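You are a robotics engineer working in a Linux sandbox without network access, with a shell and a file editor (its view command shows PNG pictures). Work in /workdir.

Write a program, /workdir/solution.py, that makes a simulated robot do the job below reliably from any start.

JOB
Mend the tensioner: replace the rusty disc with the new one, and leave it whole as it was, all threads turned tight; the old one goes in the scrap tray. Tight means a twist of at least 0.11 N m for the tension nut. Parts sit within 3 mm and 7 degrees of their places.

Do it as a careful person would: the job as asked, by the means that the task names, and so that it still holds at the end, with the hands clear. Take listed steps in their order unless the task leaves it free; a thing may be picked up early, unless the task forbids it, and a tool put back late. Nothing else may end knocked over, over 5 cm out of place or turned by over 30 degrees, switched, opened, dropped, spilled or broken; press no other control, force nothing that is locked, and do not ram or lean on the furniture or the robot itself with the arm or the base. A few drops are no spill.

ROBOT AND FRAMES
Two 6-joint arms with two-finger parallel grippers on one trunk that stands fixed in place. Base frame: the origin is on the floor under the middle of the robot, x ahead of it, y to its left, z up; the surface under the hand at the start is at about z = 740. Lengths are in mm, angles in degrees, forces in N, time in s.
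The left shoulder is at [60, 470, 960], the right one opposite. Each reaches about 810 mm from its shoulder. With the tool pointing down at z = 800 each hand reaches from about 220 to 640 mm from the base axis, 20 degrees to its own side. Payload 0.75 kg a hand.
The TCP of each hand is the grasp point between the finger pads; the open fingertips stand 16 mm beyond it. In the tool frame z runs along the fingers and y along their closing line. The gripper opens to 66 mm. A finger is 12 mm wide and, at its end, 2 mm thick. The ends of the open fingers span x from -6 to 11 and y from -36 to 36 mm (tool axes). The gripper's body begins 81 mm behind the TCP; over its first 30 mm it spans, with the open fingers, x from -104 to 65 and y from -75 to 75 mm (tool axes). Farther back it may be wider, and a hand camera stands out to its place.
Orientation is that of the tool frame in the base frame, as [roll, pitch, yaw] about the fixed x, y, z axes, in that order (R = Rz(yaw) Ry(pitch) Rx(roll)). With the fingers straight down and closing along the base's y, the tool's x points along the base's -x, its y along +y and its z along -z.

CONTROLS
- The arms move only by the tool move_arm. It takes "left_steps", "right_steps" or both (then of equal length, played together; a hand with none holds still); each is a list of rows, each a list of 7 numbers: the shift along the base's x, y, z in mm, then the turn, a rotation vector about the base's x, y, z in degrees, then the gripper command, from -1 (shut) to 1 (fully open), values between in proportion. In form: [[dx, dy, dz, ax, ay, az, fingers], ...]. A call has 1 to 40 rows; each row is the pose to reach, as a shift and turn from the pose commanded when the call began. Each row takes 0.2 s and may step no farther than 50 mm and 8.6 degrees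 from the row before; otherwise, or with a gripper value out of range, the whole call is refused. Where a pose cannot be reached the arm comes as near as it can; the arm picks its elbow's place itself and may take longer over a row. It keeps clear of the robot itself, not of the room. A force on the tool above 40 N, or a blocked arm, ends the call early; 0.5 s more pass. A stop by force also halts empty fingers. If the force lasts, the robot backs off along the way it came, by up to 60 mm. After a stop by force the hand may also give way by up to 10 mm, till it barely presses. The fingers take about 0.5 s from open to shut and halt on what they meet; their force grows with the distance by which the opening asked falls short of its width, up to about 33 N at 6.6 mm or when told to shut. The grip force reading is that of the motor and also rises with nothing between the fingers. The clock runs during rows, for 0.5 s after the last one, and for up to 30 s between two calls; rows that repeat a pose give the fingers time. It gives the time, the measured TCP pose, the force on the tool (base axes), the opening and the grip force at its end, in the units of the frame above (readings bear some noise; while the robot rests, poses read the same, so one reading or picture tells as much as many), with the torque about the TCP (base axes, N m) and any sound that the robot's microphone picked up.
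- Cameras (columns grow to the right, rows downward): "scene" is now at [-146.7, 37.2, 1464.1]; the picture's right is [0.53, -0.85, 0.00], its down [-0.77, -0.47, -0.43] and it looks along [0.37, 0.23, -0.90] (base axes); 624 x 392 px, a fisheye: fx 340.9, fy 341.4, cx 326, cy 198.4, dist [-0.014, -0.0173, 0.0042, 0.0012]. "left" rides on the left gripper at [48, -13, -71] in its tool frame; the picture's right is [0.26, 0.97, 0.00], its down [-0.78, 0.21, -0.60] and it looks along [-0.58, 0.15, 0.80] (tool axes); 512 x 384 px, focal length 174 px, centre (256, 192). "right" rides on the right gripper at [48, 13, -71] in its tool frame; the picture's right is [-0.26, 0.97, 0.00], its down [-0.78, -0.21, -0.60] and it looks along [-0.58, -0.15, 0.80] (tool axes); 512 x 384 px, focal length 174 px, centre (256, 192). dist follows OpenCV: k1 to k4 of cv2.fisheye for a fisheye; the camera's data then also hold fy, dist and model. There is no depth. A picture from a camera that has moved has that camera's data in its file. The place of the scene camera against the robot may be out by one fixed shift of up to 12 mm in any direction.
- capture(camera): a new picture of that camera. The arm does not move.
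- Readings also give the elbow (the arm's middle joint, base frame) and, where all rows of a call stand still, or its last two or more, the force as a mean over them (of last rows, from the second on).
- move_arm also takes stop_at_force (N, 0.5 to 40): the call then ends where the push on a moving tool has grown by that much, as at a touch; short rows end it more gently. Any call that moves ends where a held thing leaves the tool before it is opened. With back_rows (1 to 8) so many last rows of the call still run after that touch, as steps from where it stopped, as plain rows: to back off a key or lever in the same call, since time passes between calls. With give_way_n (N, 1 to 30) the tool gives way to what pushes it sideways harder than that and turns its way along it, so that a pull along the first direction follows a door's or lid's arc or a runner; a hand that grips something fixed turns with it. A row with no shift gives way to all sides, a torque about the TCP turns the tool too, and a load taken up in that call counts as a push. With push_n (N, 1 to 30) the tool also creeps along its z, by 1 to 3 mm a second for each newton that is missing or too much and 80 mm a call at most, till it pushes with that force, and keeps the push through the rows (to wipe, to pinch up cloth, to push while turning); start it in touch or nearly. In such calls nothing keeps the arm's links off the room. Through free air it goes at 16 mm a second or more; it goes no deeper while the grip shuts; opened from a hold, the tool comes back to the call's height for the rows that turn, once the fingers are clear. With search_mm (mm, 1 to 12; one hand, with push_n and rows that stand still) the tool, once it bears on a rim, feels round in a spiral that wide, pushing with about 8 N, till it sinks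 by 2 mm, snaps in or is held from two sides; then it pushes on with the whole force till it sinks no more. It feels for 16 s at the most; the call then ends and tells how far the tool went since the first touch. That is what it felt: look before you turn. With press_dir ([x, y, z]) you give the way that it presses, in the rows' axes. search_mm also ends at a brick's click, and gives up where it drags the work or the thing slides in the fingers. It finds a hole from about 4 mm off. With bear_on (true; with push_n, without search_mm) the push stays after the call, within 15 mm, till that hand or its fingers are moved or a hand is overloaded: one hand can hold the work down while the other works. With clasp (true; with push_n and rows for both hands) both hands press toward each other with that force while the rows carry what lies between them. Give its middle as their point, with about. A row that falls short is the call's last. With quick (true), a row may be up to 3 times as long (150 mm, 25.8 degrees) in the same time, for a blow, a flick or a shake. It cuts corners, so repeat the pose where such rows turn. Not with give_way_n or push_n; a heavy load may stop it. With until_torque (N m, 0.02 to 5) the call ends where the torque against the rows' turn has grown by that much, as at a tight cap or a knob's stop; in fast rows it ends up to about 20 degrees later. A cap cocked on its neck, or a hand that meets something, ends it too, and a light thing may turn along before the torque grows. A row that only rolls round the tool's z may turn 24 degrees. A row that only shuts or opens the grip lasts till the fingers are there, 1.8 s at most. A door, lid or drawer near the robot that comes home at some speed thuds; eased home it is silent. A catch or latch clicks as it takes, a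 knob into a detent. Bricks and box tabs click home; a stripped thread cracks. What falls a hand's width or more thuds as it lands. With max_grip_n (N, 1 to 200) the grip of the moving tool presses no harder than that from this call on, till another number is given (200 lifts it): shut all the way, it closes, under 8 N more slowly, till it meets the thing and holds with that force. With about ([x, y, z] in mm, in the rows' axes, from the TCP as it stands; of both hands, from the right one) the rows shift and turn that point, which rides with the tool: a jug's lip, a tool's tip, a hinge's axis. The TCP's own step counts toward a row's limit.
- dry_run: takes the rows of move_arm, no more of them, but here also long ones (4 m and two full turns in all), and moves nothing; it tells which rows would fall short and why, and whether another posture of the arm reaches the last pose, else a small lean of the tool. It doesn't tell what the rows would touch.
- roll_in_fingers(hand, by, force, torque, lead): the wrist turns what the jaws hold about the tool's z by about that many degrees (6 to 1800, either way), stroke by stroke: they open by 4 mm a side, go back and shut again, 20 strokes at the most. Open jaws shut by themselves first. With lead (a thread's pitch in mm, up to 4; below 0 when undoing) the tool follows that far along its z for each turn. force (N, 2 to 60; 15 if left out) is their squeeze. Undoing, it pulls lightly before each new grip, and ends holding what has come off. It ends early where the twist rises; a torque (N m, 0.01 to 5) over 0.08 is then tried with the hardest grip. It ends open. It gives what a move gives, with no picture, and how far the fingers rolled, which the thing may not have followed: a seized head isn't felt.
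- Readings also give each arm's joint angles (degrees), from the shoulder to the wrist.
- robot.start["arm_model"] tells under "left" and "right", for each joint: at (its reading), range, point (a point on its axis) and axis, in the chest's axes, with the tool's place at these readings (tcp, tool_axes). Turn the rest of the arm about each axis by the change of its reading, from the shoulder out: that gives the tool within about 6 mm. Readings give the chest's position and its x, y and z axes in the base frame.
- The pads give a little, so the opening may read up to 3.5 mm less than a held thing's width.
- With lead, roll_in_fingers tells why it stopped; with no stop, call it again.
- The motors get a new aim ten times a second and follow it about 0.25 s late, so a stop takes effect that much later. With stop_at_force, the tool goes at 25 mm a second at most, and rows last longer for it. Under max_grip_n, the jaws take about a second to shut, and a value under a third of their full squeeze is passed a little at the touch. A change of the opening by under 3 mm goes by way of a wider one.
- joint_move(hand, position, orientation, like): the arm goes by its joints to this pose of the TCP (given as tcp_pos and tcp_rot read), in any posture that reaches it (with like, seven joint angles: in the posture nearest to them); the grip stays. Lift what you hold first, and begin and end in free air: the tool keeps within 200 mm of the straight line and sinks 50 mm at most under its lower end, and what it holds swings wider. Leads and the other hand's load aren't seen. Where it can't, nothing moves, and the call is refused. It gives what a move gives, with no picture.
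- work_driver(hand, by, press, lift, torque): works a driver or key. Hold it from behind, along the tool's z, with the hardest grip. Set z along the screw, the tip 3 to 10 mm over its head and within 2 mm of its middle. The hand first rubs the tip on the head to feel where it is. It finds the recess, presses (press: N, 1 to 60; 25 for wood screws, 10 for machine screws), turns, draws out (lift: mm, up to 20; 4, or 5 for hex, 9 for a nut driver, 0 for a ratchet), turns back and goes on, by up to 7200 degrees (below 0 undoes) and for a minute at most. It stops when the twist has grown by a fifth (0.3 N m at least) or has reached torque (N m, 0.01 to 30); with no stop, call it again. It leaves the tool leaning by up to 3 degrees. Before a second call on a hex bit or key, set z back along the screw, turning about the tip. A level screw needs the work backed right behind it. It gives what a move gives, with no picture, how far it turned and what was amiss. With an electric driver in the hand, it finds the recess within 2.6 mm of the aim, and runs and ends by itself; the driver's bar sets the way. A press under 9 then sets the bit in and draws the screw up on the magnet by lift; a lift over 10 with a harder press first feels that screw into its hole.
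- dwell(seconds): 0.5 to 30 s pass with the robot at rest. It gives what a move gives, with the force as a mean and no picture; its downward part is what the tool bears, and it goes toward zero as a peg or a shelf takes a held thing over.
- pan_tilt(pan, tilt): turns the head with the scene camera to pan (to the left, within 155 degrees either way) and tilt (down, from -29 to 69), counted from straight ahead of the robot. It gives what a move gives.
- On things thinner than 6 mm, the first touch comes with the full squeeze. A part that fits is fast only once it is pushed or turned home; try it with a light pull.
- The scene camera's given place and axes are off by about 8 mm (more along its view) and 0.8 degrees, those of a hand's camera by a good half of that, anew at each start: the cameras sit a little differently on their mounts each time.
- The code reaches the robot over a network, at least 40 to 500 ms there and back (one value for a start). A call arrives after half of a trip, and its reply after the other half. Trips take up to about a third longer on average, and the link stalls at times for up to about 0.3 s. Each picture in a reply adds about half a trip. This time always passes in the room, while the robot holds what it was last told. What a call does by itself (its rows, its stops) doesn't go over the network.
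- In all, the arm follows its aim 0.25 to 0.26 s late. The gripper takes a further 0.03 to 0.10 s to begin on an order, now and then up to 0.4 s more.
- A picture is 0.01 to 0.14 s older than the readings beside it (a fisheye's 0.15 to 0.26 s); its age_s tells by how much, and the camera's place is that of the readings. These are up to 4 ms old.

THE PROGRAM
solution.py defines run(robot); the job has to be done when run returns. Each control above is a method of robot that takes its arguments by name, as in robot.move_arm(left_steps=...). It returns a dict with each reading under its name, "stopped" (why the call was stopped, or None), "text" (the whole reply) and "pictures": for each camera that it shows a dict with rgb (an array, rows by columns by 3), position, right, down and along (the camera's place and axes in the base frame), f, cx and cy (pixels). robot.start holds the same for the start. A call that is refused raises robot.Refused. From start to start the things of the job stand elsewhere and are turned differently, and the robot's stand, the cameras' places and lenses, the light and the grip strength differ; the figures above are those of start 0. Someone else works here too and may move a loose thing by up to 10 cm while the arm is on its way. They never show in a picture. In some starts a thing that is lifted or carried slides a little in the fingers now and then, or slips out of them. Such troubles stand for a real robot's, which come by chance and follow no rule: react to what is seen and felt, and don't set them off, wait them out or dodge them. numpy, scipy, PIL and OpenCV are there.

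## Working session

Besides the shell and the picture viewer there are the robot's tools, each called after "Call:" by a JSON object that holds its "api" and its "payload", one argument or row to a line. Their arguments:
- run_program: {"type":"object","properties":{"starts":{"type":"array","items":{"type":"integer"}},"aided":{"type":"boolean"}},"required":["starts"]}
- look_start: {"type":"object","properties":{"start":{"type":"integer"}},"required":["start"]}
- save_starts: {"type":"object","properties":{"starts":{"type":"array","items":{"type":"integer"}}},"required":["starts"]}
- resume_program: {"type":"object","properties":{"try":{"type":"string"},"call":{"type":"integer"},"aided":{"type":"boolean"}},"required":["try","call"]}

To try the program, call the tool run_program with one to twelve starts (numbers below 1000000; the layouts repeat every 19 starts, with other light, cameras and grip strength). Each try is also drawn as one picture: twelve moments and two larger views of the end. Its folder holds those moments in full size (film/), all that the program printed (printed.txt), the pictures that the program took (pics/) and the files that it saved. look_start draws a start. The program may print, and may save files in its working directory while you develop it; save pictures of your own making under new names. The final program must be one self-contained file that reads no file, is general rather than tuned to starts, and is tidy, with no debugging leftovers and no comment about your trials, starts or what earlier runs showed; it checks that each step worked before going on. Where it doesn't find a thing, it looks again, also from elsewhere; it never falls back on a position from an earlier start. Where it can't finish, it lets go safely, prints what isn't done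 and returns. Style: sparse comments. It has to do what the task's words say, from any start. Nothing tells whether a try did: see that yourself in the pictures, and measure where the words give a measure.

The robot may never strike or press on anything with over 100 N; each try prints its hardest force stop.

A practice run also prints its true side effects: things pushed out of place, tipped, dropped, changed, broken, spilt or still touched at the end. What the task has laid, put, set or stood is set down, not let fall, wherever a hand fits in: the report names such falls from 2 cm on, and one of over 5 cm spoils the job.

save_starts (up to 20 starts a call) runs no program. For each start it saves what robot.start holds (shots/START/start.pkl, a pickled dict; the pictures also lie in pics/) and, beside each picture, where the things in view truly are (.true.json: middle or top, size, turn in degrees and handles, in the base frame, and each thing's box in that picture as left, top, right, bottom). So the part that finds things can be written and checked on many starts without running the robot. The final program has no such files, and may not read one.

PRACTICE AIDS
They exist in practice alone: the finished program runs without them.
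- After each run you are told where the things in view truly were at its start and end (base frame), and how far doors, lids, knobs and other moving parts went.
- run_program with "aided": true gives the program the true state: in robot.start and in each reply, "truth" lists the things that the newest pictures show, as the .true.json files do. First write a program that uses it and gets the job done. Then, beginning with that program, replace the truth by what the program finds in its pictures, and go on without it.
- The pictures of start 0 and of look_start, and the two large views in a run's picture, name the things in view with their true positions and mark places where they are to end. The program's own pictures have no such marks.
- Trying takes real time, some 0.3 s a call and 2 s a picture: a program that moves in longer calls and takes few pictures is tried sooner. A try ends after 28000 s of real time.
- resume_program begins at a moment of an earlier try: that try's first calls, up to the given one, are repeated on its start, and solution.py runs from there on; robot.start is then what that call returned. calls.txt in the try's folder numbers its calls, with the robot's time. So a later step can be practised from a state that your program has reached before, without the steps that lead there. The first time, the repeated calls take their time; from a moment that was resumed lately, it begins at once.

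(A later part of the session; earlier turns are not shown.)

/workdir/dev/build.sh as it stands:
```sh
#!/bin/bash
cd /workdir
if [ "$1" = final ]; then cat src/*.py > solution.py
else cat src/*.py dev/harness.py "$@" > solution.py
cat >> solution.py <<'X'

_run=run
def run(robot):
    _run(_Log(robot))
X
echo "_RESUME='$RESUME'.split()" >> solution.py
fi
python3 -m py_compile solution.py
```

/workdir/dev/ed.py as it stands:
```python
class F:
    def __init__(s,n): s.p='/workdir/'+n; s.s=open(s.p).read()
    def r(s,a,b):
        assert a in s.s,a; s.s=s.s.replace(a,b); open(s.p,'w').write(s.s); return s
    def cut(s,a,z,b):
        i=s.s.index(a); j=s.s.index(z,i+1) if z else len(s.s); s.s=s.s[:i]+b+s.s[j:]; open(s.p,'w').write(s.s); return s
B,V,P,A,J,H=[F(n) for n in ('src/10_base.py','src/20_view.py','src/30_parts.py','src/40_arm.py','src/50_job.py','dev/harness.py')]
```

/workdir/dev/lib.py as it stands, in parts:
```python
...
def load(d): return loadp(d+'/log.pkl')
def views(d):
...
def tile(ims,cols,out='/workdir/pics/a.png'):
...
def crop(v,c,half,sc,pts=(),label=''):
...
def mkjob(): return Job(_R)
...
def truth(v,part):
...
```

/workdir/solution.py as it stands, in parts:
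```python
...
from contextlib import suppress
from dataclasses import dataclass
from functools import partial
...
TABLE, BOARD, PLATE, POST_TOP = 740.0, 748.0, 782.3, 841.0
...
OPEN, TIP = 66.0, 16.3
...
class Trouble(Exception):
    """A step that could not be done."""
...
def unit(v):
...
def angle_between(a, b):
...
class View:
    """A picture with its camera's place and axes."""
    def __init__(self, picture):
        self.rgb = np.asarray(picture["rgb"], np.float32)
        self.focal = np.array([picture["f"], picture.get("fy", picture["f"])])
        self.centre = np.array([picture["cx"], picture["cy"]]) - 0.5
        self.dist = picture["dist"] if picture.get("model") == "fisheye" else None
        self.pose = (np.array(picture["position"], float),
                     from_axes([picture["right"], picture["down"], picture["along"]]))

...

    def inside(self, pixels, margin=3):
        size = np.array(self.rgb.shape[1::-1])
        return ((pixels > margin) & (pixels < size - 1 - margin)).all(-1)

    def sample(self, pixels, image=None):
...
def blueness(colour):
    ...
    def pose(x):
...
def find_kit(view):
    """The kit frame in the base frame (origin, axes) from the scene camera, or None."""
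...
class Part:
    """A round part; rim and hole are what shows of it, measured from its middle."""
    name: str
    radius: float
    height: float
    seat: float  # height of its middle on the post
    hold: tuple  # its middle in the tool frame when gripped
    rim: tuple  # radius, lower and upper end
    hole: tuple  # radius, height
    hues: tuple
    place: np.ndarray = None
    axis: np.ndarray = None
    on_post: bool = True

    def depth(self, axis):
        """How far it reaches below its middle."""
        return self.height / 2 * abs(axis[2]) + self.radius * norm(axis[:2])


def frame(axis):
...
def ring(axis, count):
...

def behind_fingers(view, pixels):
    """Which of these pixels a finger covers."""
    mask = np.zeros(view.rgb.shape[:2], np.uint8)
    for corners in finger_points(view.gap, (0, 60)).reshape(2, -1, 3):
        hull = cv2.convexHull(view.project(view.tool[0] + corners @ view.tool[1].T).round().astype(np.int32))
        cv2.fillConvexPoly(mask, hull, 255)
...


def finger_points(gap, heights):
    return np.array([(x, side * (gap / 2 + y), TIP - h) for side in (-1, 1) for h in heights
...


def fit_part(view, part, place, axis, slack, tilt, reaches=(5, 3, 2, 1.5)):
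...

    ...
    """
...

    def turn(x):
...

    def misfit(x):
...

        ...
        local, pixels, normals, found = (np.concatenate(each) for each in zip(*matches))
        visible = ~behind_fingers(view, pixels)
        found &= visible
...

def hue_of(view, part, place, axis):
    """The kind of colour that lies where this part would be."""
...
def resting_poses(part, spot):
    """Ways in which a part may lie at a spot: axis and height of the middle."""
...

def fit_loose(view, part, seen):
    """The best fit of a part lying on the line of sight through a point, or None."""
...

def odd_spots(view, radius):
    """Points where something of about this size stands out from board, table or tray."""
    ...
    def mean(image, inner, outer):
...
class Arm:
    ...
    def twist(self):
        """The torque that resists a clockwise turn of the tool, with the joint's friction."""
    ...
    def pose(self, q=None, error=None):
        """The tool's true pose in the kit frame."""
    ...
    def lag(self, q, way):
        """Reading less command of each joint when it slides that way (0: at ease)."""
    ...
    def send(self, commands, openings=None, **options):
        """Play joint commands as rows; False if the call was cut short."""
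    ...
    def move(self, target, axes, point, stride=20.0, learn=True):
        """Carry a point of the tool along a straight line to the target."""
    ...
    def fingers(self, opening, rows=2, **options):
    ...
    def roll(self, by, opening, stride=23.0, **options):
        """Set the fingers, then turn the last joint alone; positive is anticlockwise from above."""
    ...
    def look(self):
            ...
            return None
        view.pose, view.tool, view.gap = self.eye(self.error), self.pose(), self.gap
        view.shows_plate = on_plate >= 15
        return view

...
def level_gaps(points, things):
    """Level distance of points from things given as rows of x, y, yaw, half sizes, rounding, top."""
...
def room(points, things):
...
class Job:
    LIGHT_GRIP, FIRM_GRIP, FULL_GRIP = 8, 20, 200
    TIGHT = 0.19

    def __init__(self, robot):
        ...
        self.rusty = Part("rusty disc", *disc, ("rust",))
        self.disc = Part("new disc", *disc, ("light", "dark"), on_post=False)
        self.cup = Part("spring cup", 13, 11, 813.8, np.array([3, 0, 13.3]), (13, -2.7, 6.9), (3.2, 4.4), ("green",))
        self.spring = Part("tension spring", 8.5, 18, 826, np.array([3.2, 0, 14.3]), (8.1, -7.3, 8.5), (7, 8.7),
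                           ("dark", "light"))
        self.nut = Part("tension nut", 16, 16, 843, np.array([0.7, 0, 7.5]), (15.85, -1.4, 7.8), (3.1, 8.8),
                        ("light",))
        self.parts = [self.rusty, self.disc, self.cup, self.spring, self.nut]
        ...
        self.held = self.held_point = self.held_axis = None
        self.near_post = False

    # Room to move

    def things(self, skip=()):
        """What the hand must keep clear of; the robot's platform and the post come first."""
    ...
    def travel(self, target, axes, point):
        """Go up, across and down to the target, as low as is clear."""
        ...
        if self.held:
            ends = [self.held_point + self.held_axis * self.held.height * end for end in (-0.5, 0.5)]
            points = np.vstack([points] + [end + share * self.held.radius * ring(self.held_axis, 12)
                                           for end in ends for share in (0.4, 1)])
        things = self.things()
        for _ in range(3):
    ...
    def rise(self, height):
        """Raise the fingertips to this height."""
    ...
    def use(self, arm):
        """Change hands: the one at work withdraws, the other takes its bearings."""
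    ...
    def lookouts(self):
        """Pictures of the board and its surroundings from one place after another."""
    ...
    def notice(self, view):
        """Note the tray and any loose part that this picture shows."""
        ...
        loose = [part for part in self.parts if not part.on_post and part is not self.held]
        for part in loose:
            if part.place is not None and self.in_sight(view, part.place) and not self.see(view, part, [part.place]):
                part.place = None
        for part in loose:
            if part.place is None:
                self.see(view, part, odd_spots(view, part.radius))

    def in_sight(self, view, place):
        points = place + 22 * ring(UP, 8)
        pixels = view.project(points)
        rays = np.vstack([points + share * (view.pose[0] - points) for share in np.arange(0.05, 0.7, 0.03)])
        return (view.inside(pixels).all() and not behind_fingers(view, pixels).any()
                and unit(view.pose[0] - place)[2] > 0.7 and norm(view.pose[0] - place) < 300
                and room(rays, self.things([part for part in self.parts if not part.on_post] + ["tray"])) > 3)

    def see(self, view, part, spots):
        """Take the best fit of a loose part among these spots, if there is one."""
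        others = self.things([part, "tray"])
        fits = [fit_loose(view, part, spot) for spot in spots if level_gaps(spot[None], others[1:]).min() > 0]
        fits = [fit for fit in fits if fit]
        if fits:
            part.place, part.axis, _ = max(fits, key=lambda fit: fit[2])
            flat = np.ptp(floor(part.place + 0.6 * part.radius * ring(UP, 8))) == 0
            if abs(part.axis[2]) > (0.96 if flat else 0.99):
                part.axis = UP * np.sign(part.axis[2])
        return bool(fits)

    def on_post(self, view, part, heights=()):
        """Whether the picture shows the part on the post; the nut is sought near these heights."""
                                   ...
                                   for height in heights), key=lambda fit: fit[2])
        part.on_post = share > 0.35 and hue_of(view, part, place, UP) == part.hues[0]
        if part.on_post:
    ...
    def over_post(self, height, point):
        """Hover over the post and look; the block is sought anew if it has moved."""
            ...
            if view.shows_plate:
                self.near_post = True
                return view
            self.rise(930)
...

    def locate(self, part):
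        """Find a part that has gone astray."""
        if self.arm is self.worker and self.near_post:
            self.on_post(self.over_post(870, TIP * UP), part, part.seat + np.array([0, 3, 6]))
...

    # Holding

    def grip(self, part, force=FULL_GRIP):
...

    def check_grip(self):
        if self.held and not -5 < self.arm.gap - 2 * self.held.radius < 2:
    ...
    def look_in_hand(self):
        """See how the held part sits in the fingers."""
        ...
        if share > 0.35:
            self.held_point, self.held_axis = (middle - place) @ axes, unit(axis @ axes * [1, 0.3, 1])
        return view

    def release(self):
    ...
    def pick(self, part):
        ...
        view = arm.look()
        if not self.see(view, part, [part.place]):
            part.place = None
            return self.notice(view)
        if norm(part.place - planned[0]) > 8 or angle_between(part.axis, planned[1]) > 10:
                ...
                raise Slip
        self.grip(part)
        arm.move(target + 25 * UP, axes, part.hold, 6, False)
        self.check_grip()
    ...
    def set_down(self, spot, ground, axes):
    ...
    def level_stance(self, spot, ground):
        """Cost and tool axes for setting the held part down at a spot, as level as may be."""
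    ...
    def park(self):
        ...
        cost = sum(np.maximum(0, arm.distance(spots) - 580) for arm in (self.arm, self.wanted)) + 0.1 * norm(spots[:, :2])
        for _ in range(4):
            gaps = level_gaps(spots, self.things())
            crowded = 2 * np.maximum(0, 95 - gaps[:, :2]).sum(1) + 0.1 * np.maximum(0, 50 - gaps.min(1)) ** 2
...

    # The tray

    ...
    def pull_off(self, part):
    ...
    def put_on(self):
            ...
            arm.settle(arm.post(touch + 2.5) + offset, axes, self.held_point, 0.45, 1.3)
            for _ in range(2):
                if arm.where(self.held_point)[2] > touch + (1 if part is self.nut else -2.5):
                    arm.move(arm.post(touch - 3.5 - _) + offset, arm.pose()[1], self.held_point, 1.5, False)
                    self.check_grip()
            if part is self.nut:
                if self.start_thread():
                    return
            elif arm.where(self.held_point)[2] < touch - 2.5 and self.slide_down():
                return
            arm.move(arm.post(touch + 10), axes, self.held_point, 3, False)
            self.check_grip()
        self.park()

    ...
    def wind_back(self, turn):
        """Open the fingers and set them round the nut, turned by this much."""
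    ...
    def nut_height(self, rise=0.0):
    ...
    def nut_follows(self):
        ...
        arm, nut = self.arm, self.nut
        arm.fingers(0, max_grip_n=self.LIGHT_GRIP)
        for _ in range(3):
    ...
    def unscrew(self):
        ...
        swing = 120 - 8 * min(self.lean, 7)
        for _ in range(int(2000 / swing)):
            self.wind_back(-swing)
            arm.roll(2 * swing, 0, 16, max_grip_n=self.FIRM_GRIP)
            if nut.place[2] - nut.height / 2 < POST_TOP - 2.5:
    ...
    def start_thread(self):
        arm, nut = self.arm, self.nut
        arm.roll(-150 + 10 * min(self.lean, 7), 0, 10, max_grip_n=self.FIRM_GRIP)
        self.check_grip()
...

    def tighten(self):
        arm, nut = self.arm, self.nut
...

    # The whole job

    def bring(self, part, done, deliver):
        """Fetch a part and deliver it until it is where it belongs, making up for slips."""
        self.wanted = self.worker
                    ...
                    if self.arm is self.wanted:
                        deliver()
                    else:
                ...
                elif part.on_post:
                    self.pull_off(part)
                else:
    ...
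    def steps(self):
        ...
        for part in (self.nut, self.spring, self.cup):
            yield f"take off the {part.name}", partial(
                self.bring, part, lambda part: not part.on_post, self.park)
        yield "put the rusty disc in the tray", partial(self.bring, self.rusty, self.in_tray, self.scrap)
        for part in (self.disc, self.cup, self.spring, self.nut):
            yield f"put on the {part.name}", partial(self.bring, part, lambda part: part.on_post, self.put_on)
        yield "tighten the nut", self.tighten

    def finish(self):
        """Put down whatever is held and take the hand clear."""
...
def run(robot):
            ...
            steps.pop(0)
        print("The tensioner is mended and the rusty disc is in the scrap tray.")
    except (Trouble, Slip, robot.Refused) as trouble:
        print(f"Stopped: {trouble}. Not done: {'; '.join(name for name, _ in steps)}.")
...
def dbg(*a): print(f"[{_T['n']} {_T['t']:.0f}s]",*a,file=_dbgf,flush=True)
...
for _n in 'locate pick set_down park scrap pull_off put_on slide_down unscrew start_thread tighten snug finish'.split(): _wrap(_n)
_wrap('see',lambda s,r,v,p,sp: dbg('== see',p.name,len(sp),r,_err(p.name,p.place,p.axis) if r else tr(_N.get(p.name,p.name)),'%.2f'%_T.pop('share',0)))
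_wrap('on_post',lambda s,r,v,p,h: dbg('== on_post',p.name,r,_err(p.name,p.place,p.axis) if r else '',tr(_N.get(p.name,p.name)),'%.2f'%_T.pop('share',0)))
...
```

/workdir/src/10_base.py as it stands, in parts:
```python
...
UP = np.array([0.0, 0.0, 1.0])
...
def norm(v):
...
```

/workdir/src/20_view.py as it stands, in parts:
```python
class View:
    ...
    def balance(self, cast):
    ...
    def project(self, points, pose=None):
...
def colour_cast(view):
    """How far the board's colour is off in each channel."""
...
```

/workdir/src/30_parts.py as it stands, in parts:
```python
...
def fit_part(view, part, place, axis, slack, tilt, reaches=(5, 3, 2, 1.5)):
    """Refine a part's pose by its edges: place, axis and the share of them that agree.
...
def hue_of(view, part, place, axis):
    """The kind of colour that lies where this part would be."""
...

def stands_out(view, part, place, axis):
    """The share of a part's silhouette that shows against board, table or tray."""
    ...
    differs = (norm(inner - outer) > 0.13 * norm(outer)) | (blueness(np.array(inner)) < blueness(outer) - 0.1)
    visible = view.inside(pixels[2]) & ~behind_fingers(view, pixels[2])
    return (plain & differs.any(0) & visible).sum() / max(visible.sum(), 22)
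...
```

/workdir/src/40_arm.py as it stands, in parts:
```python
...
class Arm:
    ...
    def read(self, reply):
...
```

```bash
cd /workdir && cat > /tmp/e.py <<'X'
exec(open('dev/ed.py').read())
J.r('(17.1, -1.2, 4.8), (3.2, 5.9)','(17.2, -1.8, 4.4), (3.3, 5.6)').r('(13, -2.7, 6.9), (3.2, 4.4)','(13, -4, 6.8), (3.2, 4.5)')
J.r('(8.1, -7.3, 8.5), (7, 8.7)','(8.1, -7, 8.9), (6.9, 9.1)').r('(15.85, -1.4, 7.8), (3.1, 8.8)','(15.8, -1, 8.1), (3.2, 9.1)')
X
python3 /tmp/e.py; cat > /tmp/a.py <<'X'
exec(open('/workdir/dev/lib.py').read())
job=mkjob(); ims=[]
for d in ('020_start9','020_start2','019_start16'):
  seen=set(); row=[]
  for v in views('runs/'+d):
    if norm(v.tool[0][:2]-v.block[:2])>12: continue
    st=''.join(str(int(truth(v,p) is not None and norm(truth(v,p)[0]-np.r_[v.block[:2],p.seat])<4)) for p in job.parts)
    key=(st,bool(v.held))
    if key in seen or (v.held and st not in('00000',)): continue
    seen.add(key); v.balance(colour_cast(v))
    res=[]
    for p in job.parts:
        pl=np.r_[v.block[:2],p.seat]
        f=fit_part(v,p,pl,UP,np.diag([.7,.7,1]),1.5); res.append(f"{hue_of(v,p,pl,UP)} {f[2]:.2f} {f[0][2]-p.seat:+.0f}")
    print(d,v.n,st,res)
    row.append(crop(v,v.project(np.r_[v.block[:2],815]),42,2,[],f"{v.n} {st}"))
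  ims+=(row+[row[0]*0]*9)[:9]
tile(ims,9)
X
python3 /tmp/a.py
```

```text
020_start9 12 10111 ['light 0.47 -1', 'light 0.47 -1', 'light 0.06 -0', 'light 0.05 -1', 'light 0.65 +0']
020_start9 70 10110 ['green 0.41 -1', 'green 0.41 -1', 'light 0.15 +0', 'light 0.04 +0', 'light 0.63 +2']
020_start9 134 10100 ['green 0.57 -0', 'green 0.57 -0', 'green 0.39 +0', 'green 0.18 -0', 'blue 0.17 -1']
020_start9 152 10000 ['rust 0.67 -0', 'rust 0.67 -0', 'rust 0.24 -0', 'light 0.12 -1', 'blue 0.07 +0']
020_start9 159 00000 ['red 0.13 +1', 'red 0.13 +1', 'rust 0.26 -1', 'rust 0.11 +0', 'rust 0.00 +0']
020_start9 230 01000 ['light 0.57 -0', 'light 0.57 -0', 'light 0.18 -0', 'light 0.16 +0', 'blue 0.08 +0']
020_start9 387 01100 ['green 0.26 -0', 'green 0.26 -0', 'green 0.65 +1', 'light 0.22 -1', 'light 0.10 -0']
020_start9 408 01110 ['green 0.29 +1', 'green 0.29 +1', 'light 0.43 +0', 'dark 0.51 +0', 'blue 0.06 -0']
020_start9 474 01111 ['green 0.23 +0', 'green 0.23 +0', 'light 0.18 -0', 'light 0.00 +1', 'light 0.73 +2']
020_start2 12 10111 ['light 0.54 -1', 'light 0.54 -1', 'light 0.10 +0', 'light 0.07 -0', 'light 0.60 +0']
020_start2 42 10110 ['green 0.31 -1', 'green 0.31 -1', 'light 0.12 -1', 'light 0.05 -0', 'light 0.68 +3']
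020_start2 92 10100 ['green 0.33 -0', 'green 0.33 -0', 'green 0.29 +1', 'green 0.18 -1', 'dark 0.12 -1']
020_start2 111 10000 ['rust 0.47 +0', 'rust 0.47 +0', 'rust 0.21 +0', 'red 0.15 -1', 'dark 0.07 -0']
020_start2 118 00000 ['red 0.17 +0', 'red 0.17 +0', 'rust 0.25 -1', 'rust 0.12 +0', 'rust 0.03 +0']
020_start2 205 01000 ['light 0.51 +0', 'light 0.51 +0', 'light 0.22 +0', 'light 0.20 +0', 'light 0.11 +0']
020_start2 229 01100 ['green 0.24 -0', 'green 0.24 -0', 'green 0.57 +1', 'green 0.24 -1', 'light 0.08 -0']
020_start2 262 01110 ['green 0.41 +0', 'green 0.41 +0', 'dark 0.35 +0', 'dark 0.51 +1', 'light 0.07 +1']
020_start2 306 01111 ['green 0.11 +0', 'green 0.11 +0', 'light 0.32 -0', 'light 0.01 +0', 'light 0.67 +3']
019_start16 12 10111 ['light 0.39 -0', 'light 0.39 -0', 'light 0.06 -1', 'light 0.00 +0', 'light 0.56 +0']
019_start16 47 10110 ['green 0.53 -1', 'green 0.53 -1', 'light 0.07 -0', 'light 0.05 -0', 'light 0.63 +2']
019_start16 104 10100 ['green 0.62 -0', 'green 0.62 -0', 'green 0.23 +0', 'green 0.14 -1', 'dark 0.11 +0']
019_start16 128 10000 ['rust 0.76 -1', 'rust 0.76 -1', 'rust 0.26 -1', 'light 0.14 -1', 'light 0.19 -0']
019_start16 137 00000 ['red 0.19 -1', 'red 0.19 -1', 'rust 0.13 -0', 'rust 0.04 +0', 'rust 0.11 +0']
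019_start16 223 01000 ['light 0.43 +0', 'light 0.43 +0', 'light 0.24 +0', 'light 0.23 -1', 'light 0.11 +1']
019_start16 267 01100 ['green 0.21 +0', 'green 0.21 +0', 'green 0.56 +0', 'light 0.14 -0', 'dark 0.17 -1']
019_start16 288 01110 ['green 0.30 +0', 'green 0.30 +0', 'dark 0.50 +1', 'dark 0.32 +0', 'dark 0.11 +1']
019_start16 325 01111 ['green 0.26 -0', 'green 0.26 -0', 'light 0.33 -0', 'light 0.07 +0', 'light 0.69 +2']
```

View /workdir/pics/a.png

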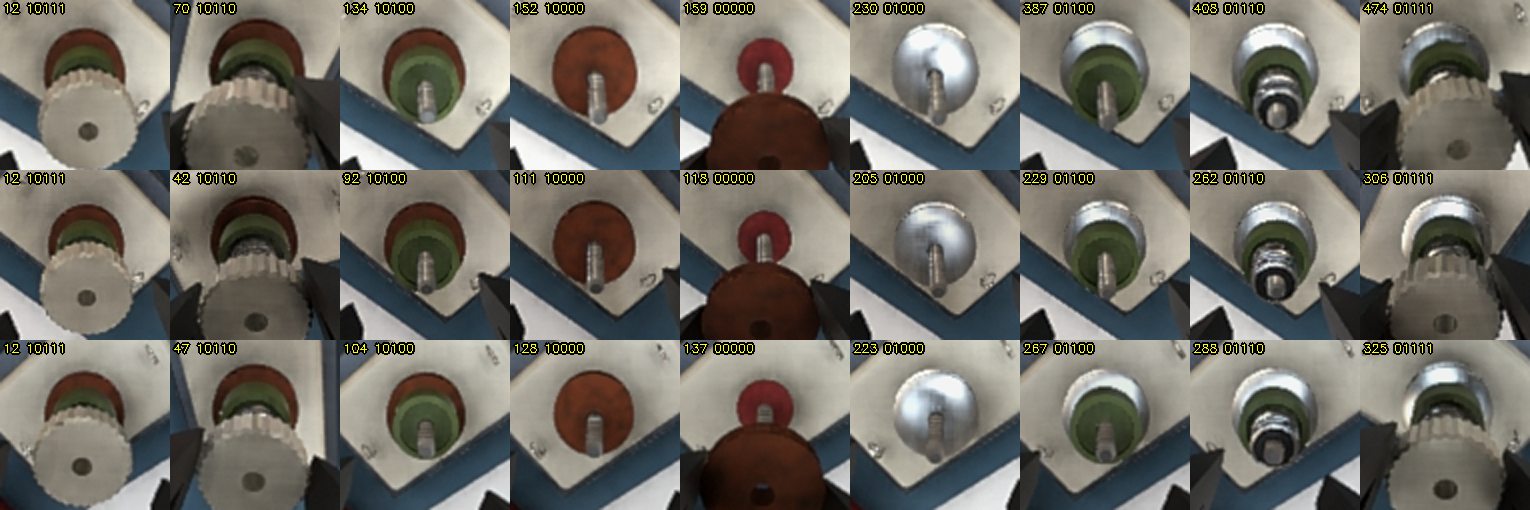

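```bash
cd /workdir && cat > /tmp/e.py <<'X'
exec(open('dev/ed.py').read())
B.r('from dataclasses import dataclass','from dataclasses import dataclass, field')
P.r('''    on_post: bool = True
''','''    on_post: bool = True
    decoys: list = field(default_factory=list)  # places where a closer look did not find it
''')
P.cut('def hue_of(','def stands_out','''def hue_of(view, place):
    """The commonest kind of colour close round a point."""
    colour = view.sample(view.project(place + 6.5 * ring(unit(view.pose[0] - place), 36))[None])[0] + 2
    red, green, blue = colour.T
    kinds = np.select([(red > 1.45 * green) & (blue > 0.85 * green), red > 1.45 * green,
                       (green > 1.15 * blue) & (green > red), blueness(colour) > 0.14,
                       np.ptp(colour, axis=1) < 0.2 * green + 4],
                      ["red", "rust", "green", "blue", "grey"], "other").tolist()
    return max(kinds, key=kinds.count)


''')
P.cut('def fit_loose(','def odd_spots','''def fit_loose(view, part, seen, expected):
    """The best fit of a part lying on the line of sight through a point, or None."""
    eye, best = view.pose[0], (None, None, 0.45)
    for rest, height in resting_poses(part, seen):
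        place = eye + (seen - eye) * (height - eye[2]) / (seen[2] - eye[2])
        place, axis, share = fit_part(view, part, place, rest, np.diag([6, 6, 2]), 10, (8, 5, 3, 2, 1.5))
        sliver = abs(unit(eye - place) @ axis) < 0.25 and part.height <= part.radius
        if (share > best[2] + 0.02 and hue_of(view, place) in part.hues and angle_between(axis, rest) < 25
                and stands_out(view, part, place, axis) > (0.5 if expected else 0.97 if sliver else 0.8)):
            best = (place, axis, share)
        if best[2] > 0.8:
            break
    return None if best[0] is None else best


''')
J.r('("light", "dark"), on_post=False)','("grey",), on_post=False)').r('("dark", "light"))','("grey", "blue"))').r('("light",))','("grey",))')
J.r('''    LIGHT_GRIP, FIRM_GRIP, FULL_GRIP = 8, 20, 200
    TIGHT = 0.19
''','''    SLIDING_GRIP, LIGHT_GRIP, FIRM_GRIP, FULL_GRIP = 8, 11, 24, 200
    TIGHT, TWIST_NOISE = 0.125, 0.03
    FREE_RUN = 1750  # degrees that the nut turns before it can be near its seat
''')
J.r('''        self.near_post = False

    # Room''','''        self.upright = self.lean = self.square = None
        self.wound, self.drag, self.twist = 0, [0.06], None

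    # Room''')
J.cut('        for part in loose:\n            if part.place is not None and self.in_sight','        if fits:\n','''        for part in loose:
            if part.place is not None and self.in_sight(view, part.place) and not self.see(view, part):
                part.place = None
        for part in loose:
            if part.place is None:
                self.see(view, part)

    def unhidden(self, view, points):
        rays = np.vstack([points + share * (view.pose[0] - points) for share in np.arange(0.05, 0.7, 0.03)])
        return room(rays, self.things([part for part in self.parts if not part.on_post] + ["tray"])) > 3

    def in_sight(self, view, place):
        points = place + 22 * ring(UP, 8)
        pixels = view.project(points)
        return (view.inside(pixels).all() and not behind_fingers(view, pixels).any() and self.unhidden(view, points)
                and unit(view.pose[0] - place)[2] > 0.7 and norm(view.pose[0] - place) < 300)

    def see(self, view, part):
        """Fit a loose part where it is thought to be or, if that is not known, anywhere."""
        expected = part.place is not None
        others = self.things([part, "tray"])[1:]
        spots = [part.place] if expected else [
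            spot for spot in odd_spots(view, part.radius)
            if unit(view.pose[0] - spot)[2] > 0.55 and level_gaps(spot[None], others).min() > 0
            and self.unhidden(view, spot) and all(norm(spot - decoy) > 20 for decoy in part.decoys)]
        fits = [fit for spot in spots if (fit := fit_loose(view, part, spot, expected))]
''')
J.r('hue_of(view, part, place, UP) == part.hues[0]','hue_of(view, place) == part.hues[0]')
J.r('''                self.near_post = True
''','')
J.cut('        if self.arm is self.worker and self.near_post:','    # Holding','''        for _ in range(2):
            self.use(self.worker)
            if self.on_post(self.over_post(870, TIP * UP), part, part.seat + np.array([0, 3, 6])):
                return
            for view in self.lookouts():
                self.notice(view)
                if part.place is not None:
                    return
            part.decoys.clear()
        raise Trouble(f"the {part.name} is not to be seen")

''')
J.r('''        if not self.see(view, part, [part.place]):
            part.place = None
''','''        if not self.see(view, part):
            part.decoys.append(part.place)
            part.place = None
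''')
J.r(', part, [part.place]):',', part):')
J.r('''        self.grip(part)
        arm.move(target + 25''','''        part.decoys.clear()
        self.grip(part)
        arm.move(target + 25''')
J.cut('        for _ in range(4):\n            gaps = level_gaps(spots','    # The tray','''        for _ in range(5):
            gaps = level_gaps(spots, self.things())
            crowded = 2 * np.maximum(0, 95 - gaps[:, :2]).sum(1) + 0.1 * np.maximum(0, 50 - gaps.min(1)) ** 2
            spot = spots[(cost + crowded).argmin()]
            axes = self.level_stance(spot, BOARD)[1]
            self.travel(spot + 75 * UP - 15 * axes[:, 0], axes, self.held_point)
            view = self.look_in_hand()
            patch = view.project(np.vstack([spot + radius * ring(UP, 16) for radius in (6, 13, 20)]))
            if ((blueness(view.sample(patch[None])[0]) > 0.11) | behind_fingers(view, patch)).mean() > 0.85:
                break
            cost += 500 * (norm(spots - spot) < 50)
            self.notice(view)
        self.set_down(spot, BOARD, axes)

''')
J.r('''unit(axis @ axes * [1, 0.3, 1])
''','''unit(axis @ axes * [1, 0.3, 1])
        view.hide(place + self.held_points() @ axes.T)
''')
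J.r('''            ends = [self.held_point + self.held_axis * self.held.height * end for end in (-0.5, 0.5)]
            points = np.vstack([points] + [end + share * self.held.radius * ring(self.held_axis, 12)
                                           for end in ends for share in (0.4, 1)])
''','''            points = np.vstack([points, self.held_points()])
''')
J.r('''    def check_grip(self):''','''    def held_points(self):
        """Samples of the held part's two faces in the tool frame."""
        return np.vstack([self.held_point + end * self.held.height * self.held_axis
                          + share * self.held.radius * ring(self.held_axis, 12)
                          for end in (-0.5, 0.5) for share in (0.4, 1)])

    def check_grip(self):''')
# one mask of what the hand hides
P.cut('def behind_fingers','def finger_points','')
V.r('''        self.focal =''','''        self.mask = np.zeros(self.rgb.shape[:2], np.uint8)
        self.focal =''')
V.r('''    def inside(self''','''    def hide(self, corners):
        """Note that a convex thing with these corners covers part of the picture."""
        hull = cv2.convexHull(self.project(corners).round().astype(np.int32))
        cv2.fillConvexPoly(self.mask, hull, 255)
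        cv2.polylines(self.mask, [hull], True, 255, 2)

    def hidden(self, pixels):
        return (self.sample(pixels[None], self.mask)[0] > 0) | ~self.inside(pixels)

    def inside(self''')
P.r('visible = ~behind_fingers(view, pixels)','visible = ~view.hidden(pixels)').r('view.inside(pixels[2]) & ~behind_fingers(view, pixels[2])','~view.hidden(pixels[2])')
J.r('''        pixels = view.project(points)
        return (view.inside(pixels).all() and not behind_fingers(view, pixels).any() and self.unhidden(view, points)
''','''        return (not view.hidden(view.project(points)).any() and self.unhidden(view, points)
''').r('behind_fingers(view, patch)','view.hidden(patch)')
A.r('''        view.pose, view.tool, view.gap = self.eye(self.error), self.pose(), self.gap
        view.shows_plate = on_plate >= 15
''','''        view.pose, view.tool, view.shows_plate = self.eye(self.error), self.pose(), on_plate >= 15
        for finger in finger_points(self.gap, (0, 60)).reshape(2, -1, 3):
            view.hide(view.tool[0] + finger @ view.tool[1].T)
''')
J.r('arm.fingers(0, max_grip_n=self.LIGHT_GRIP)','arm.fingers(0, max_grip_n=self.SLIDING_GRIP)')
J.r('''        for _ in range(int(2000 / swing)):
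            self.wind_back(-swing)
            arm.roll(2 * swing, 0, 16, max_grip_n=self.FIRM_GRIP)''','''        for stroke in range(int(2000 / swing)):
            self.wind_back(-swing)
            arm.roll(2 * swing, 0, 16, max_grip_n=self.LIGHT_GRIP if stroke else self.FIRM_GRIP)''')
J.r('''        arm.roll(-150 + 10''','''        self.wound = -arm.roll(-150 + 10''')
J.cut('    def tighten(self):','    # The whole job','''    def tighten(self, nut):
        """Run the nut down in long strokes, then feel for its seat."""
        arm = self.arm
        swing = 104 - 7 * min(self.lean, 7)
        for _ in range(int(1800 / swing)):
            self.wind_back(swing)
            if self.wound + 2 * swing < self.FREE_RUN and nut.place[2] > nut.seat + 1.2:
                self.wound -= arm.roll(-2 * swing, 0, 12, max_grip_n=self.LIGHT_GRIP)
                self.drag.append(arm.twist())
            elif twist := self.snug(2 * swing):
                arm.fingers(2 * nut.radius + 12)
                self.rise(POST_TOP + 20)
                if self.nut_height() > nut.seat - nut.height / 2 + 2.5:
                    raise Trouble("the nut jams above its seat")
                self.twist = twist
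                return
            self.nut_height()
        raise Trouble("the nut does not come tight")

    def snug(self, most):
        """One stroke in steps, short ones once the nut resists; gives the twist if it is surely enough."""
        arm = self.arm
        arm.fingers(0, 3, max_grip_n=self.FIRM_GRIP)
        command, end, twists = arm.q - arm.lag(arm.q, 0), self.wound + most, []
        while self.wound < end and len(twists) < 30:
            step = 3 if max(twists[-2:], default=1) > 0.07 else 10
            self.wound += step
            command[5] += step * arm.spin
            if not arm.send([command] * 2) or arm.gap < 2 * self.nut.radius - 5:
                break
            twists.append(arm.twist() - np.median(self.drag))
            for count in range(2, len(twists) + 1):
                if np.mean(twists[-count:]) > self.TIGHT + 3 * self.TWIST_NOISE / np.sqrt(count):
                    return np.mean(twists[-count:])
        return None

''')
J.r('''    def bring(self, part, done, deliver):
        """Fetch a part and deliver it until it is where it belongs, making up for slips."""''','''    def bring(self, part, done, when_held, when_on_post):
        """Work on a part until it is as it should be, making up for slips."""''')
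J.r('                        deliver()','                        when_held()').r('                    self.pull_off(part)','                    when_on_post(part)').r('                    self.near_post = False\n','')
J.cut('            yield f"take off the','    def finish','''            yield f"take off the {part.name}", partial(
                self.bring, part, lambda part: not part.on_post, self.park, self.pull_off)
        yield "put the rusty disc in the tray", partial(self.bring, self.rusty, self.in_tray, self.scrap, self.pull_off)
        for part in (self.disc, self.cup, self.spring, self.nut):
            yield f"put on the {part.name}", partial(self.bring, part, lambda part: part.on_post, self.put_on, None)
        yield "tighten the nut", partial(self.bring, self.nut, lambda _: self.twist, self.put_on, self.tighten)

''')
J.r('''print("The tensioner is mended and the rusty disc is in the scrap tray.")
    except (Trouble, Slip, robot.Refused)''','''print(f"The tensioner is mended, its nut tight at {job.twist:.2f} N m, the rusty disc in the tray.")
    except (Trouble, robot.Refused)''')
H.r("lambda s,r,v,p,sp: dbg('== see',p.name,len(sp),r,","lambda s,r,v,p: dbg('== see',p.name,r,")
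X
python3 /tmp/e.py && dev/build.sh && python3 -m pyflakes solution.py 2>&1 | head; cat > /tmp/a.py <<'X'
exec(open('/workdir/dev/lib.py').read())
job=mkjob()
from collections import Counter,defaultdict
C=defaultdict(Counter)
for d in glob.glob('runs/020*')+glob.glob('runs/019*'):
  for v in views(d):
    v.balance(colour_cast(v))
    for p in job.parts:
        t=truth(v,p)
        if t is not None and t[0][2]<765 and norm(t[0]-v.tool[0])<60 and not v.held: C['loose',p.name][hue_of(v,t[0])]+=1
    if norm(v.tool[0][:2]-v.block[:2])>12 or v.held: continue
    st=''.join(str(int(truth(v,p) is not None and norm(truth(v,p)[0]-np.r_[v.block[:2],p.seat])<20)) for p in job.parts)
    for p in job.parts[1:]: C[st,p.name][hue_of(v,np.r_[v.block[:2],p.seat])]+=1
for k in sorted(C): print(k,dict(C[k]))
for d in glob.glob('runs/020*'):
    for n,k,o in load(d)[:8]:
        if n=='capture' and k['camera']=='scene': print(d,find_kit(View(o['pictures']['scene']))[0])
X
python3 /tmp/a.py
```

```text
python3.13: No module named pyflakes
('00000', 'new disc') {'grey': 7}
('00000', 'spring cup') {'grey': 7}
('00000', 'tension nut') {'grey': 7}
('00000', 'tension spring') {'grey': 7}
('01000', 'new disc') {'grey': 5}
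('01000', 'spring cup') {'grey': 5}
('01000', 'tension nut') {'grey': 5}
('01000', 'tension spring') {'grey': 5}
('01100', 'new disc') {'green': 5}
('01100', 'spring cup') {'green': 5}
('01100', 'tension nut') {'blue': 1, 'grey': 3, 'green': 1}
('01100', 'tension spring') {'green': 5}
('01110', 'new disc') {'green': 4, 'grey': 1}
('01110', 'spring cup') {'grey': 5}
('01110', 'tension nut') {'grey': 5}
('01110', 'tension spring') {'grey': 5}
('01111', 'new disc') {'green': 42, 'grey': 15}
('01111', 'spring cup') {'grey': 55, 'green': 2}
('01111', 'tension nut') {'grey': 57}
('01111', 'tension spring') {'grey': 57}
('10000', 'new disc') {'rust': 8}
('10000', 'spring cup') {'rust': 8}
('10000', 'tension nut') {'grey': 8}
('10000', 'tension spring') {'rust': 7, 'grey': 1}
('10100', 'new disc') {'green': 11}
('10100', 'spring cup') {'green': 11}
('10100', 'tension nut') {'grey': 10, 'green': 1}
('10100', 'tension spring') {'green': 11}
('10110', 'new disc') {'green': 8, 'grey': 2}
('10110', 'spring cup') {'grey': 10}
('10110', 'tension nut') {'grey': 10}
('10110', 'tension spring') {'grey': 10}
('10111', 'new disc') {'green': 61, 'grey': 26}
('10111', 'spring cup') {'grey': 86, 'other': 1}
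('10111', 'tension nut') {'grey': 87}
('10111', 'tension spring') {'grey': 87}
('loose', 'new disc') {'grey': 28}
('loose', 'rusty disc') {'rust': 19}
('loose', 'spring cup') {'green': 27}
('loose', 'tension nut') {'grey': 23}
('loose', 'tension spring') {'grey': 25}
runs/020_start9 [437.95  -7.04   0.  ]
runs/020_start4 [438.83  25.6    0.  ]
runs/020_start1 [ 285. -115.    0.]
runs/020_start2 [328.31 -83.3    0.  ]
runs/020_start0 [346.55 -12.03   0.  ]
runs/020_start13 [441. -55.   0.]
```

```bash
cd /workdir && cat > /tmp/a.py <<'X'
exec(open('/workdir/dev/lib.py').read())
job=mkjob()
for d in glob.glob('runs/020*')+glob.glob('runs/019*'):
  for v in views(d):
    if norm(v.tool[0][:2]-v.block[:2])>12: continue
    st=''.join(str(int(truth(v,p) is not None and norm(truth(v,p)[0]-np.r_[v.block[:2],p.seat])<20)) for p in job.parts)
    if st=='00000': print(d,v.n,v.held and v.held[0],hue_of(v,np.r_[v.block[:2],803]),end='; ')
X
python3 /tmp/a.py; du -sh runs; df -h /workdir | tail -1
```

```text
runs/020_start9 159 rusty disc red; runs/020_start9 221 new disc red; runs/020_start4 115 rusty disc rust; runs/020_start4 158 new disc red; runs/020_start1 118 rusty disc red; runs/020_start2 118 rusty disc red; runs/020_start2 190 new disc red; runs/020_start0 126 rusty disc red; runs/020_start13 122 rusty disc red; runs/020_start13 182 new disc red; runs/019_start16 137 rusty disc red; runs/019_start16 204 new disc red; runs/019_start4 21 None grey; runs/019_start4 26 None grey; runs/019_start4 31 None grey; runs/019_start4 36 None grey; runs/019_start4 47 None grey; runs/019_start4 49 None grey; runs/019_start4 54 None grey; 1.6G	runs
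/dev/vda        252G  3.1G   79G   4% /
```

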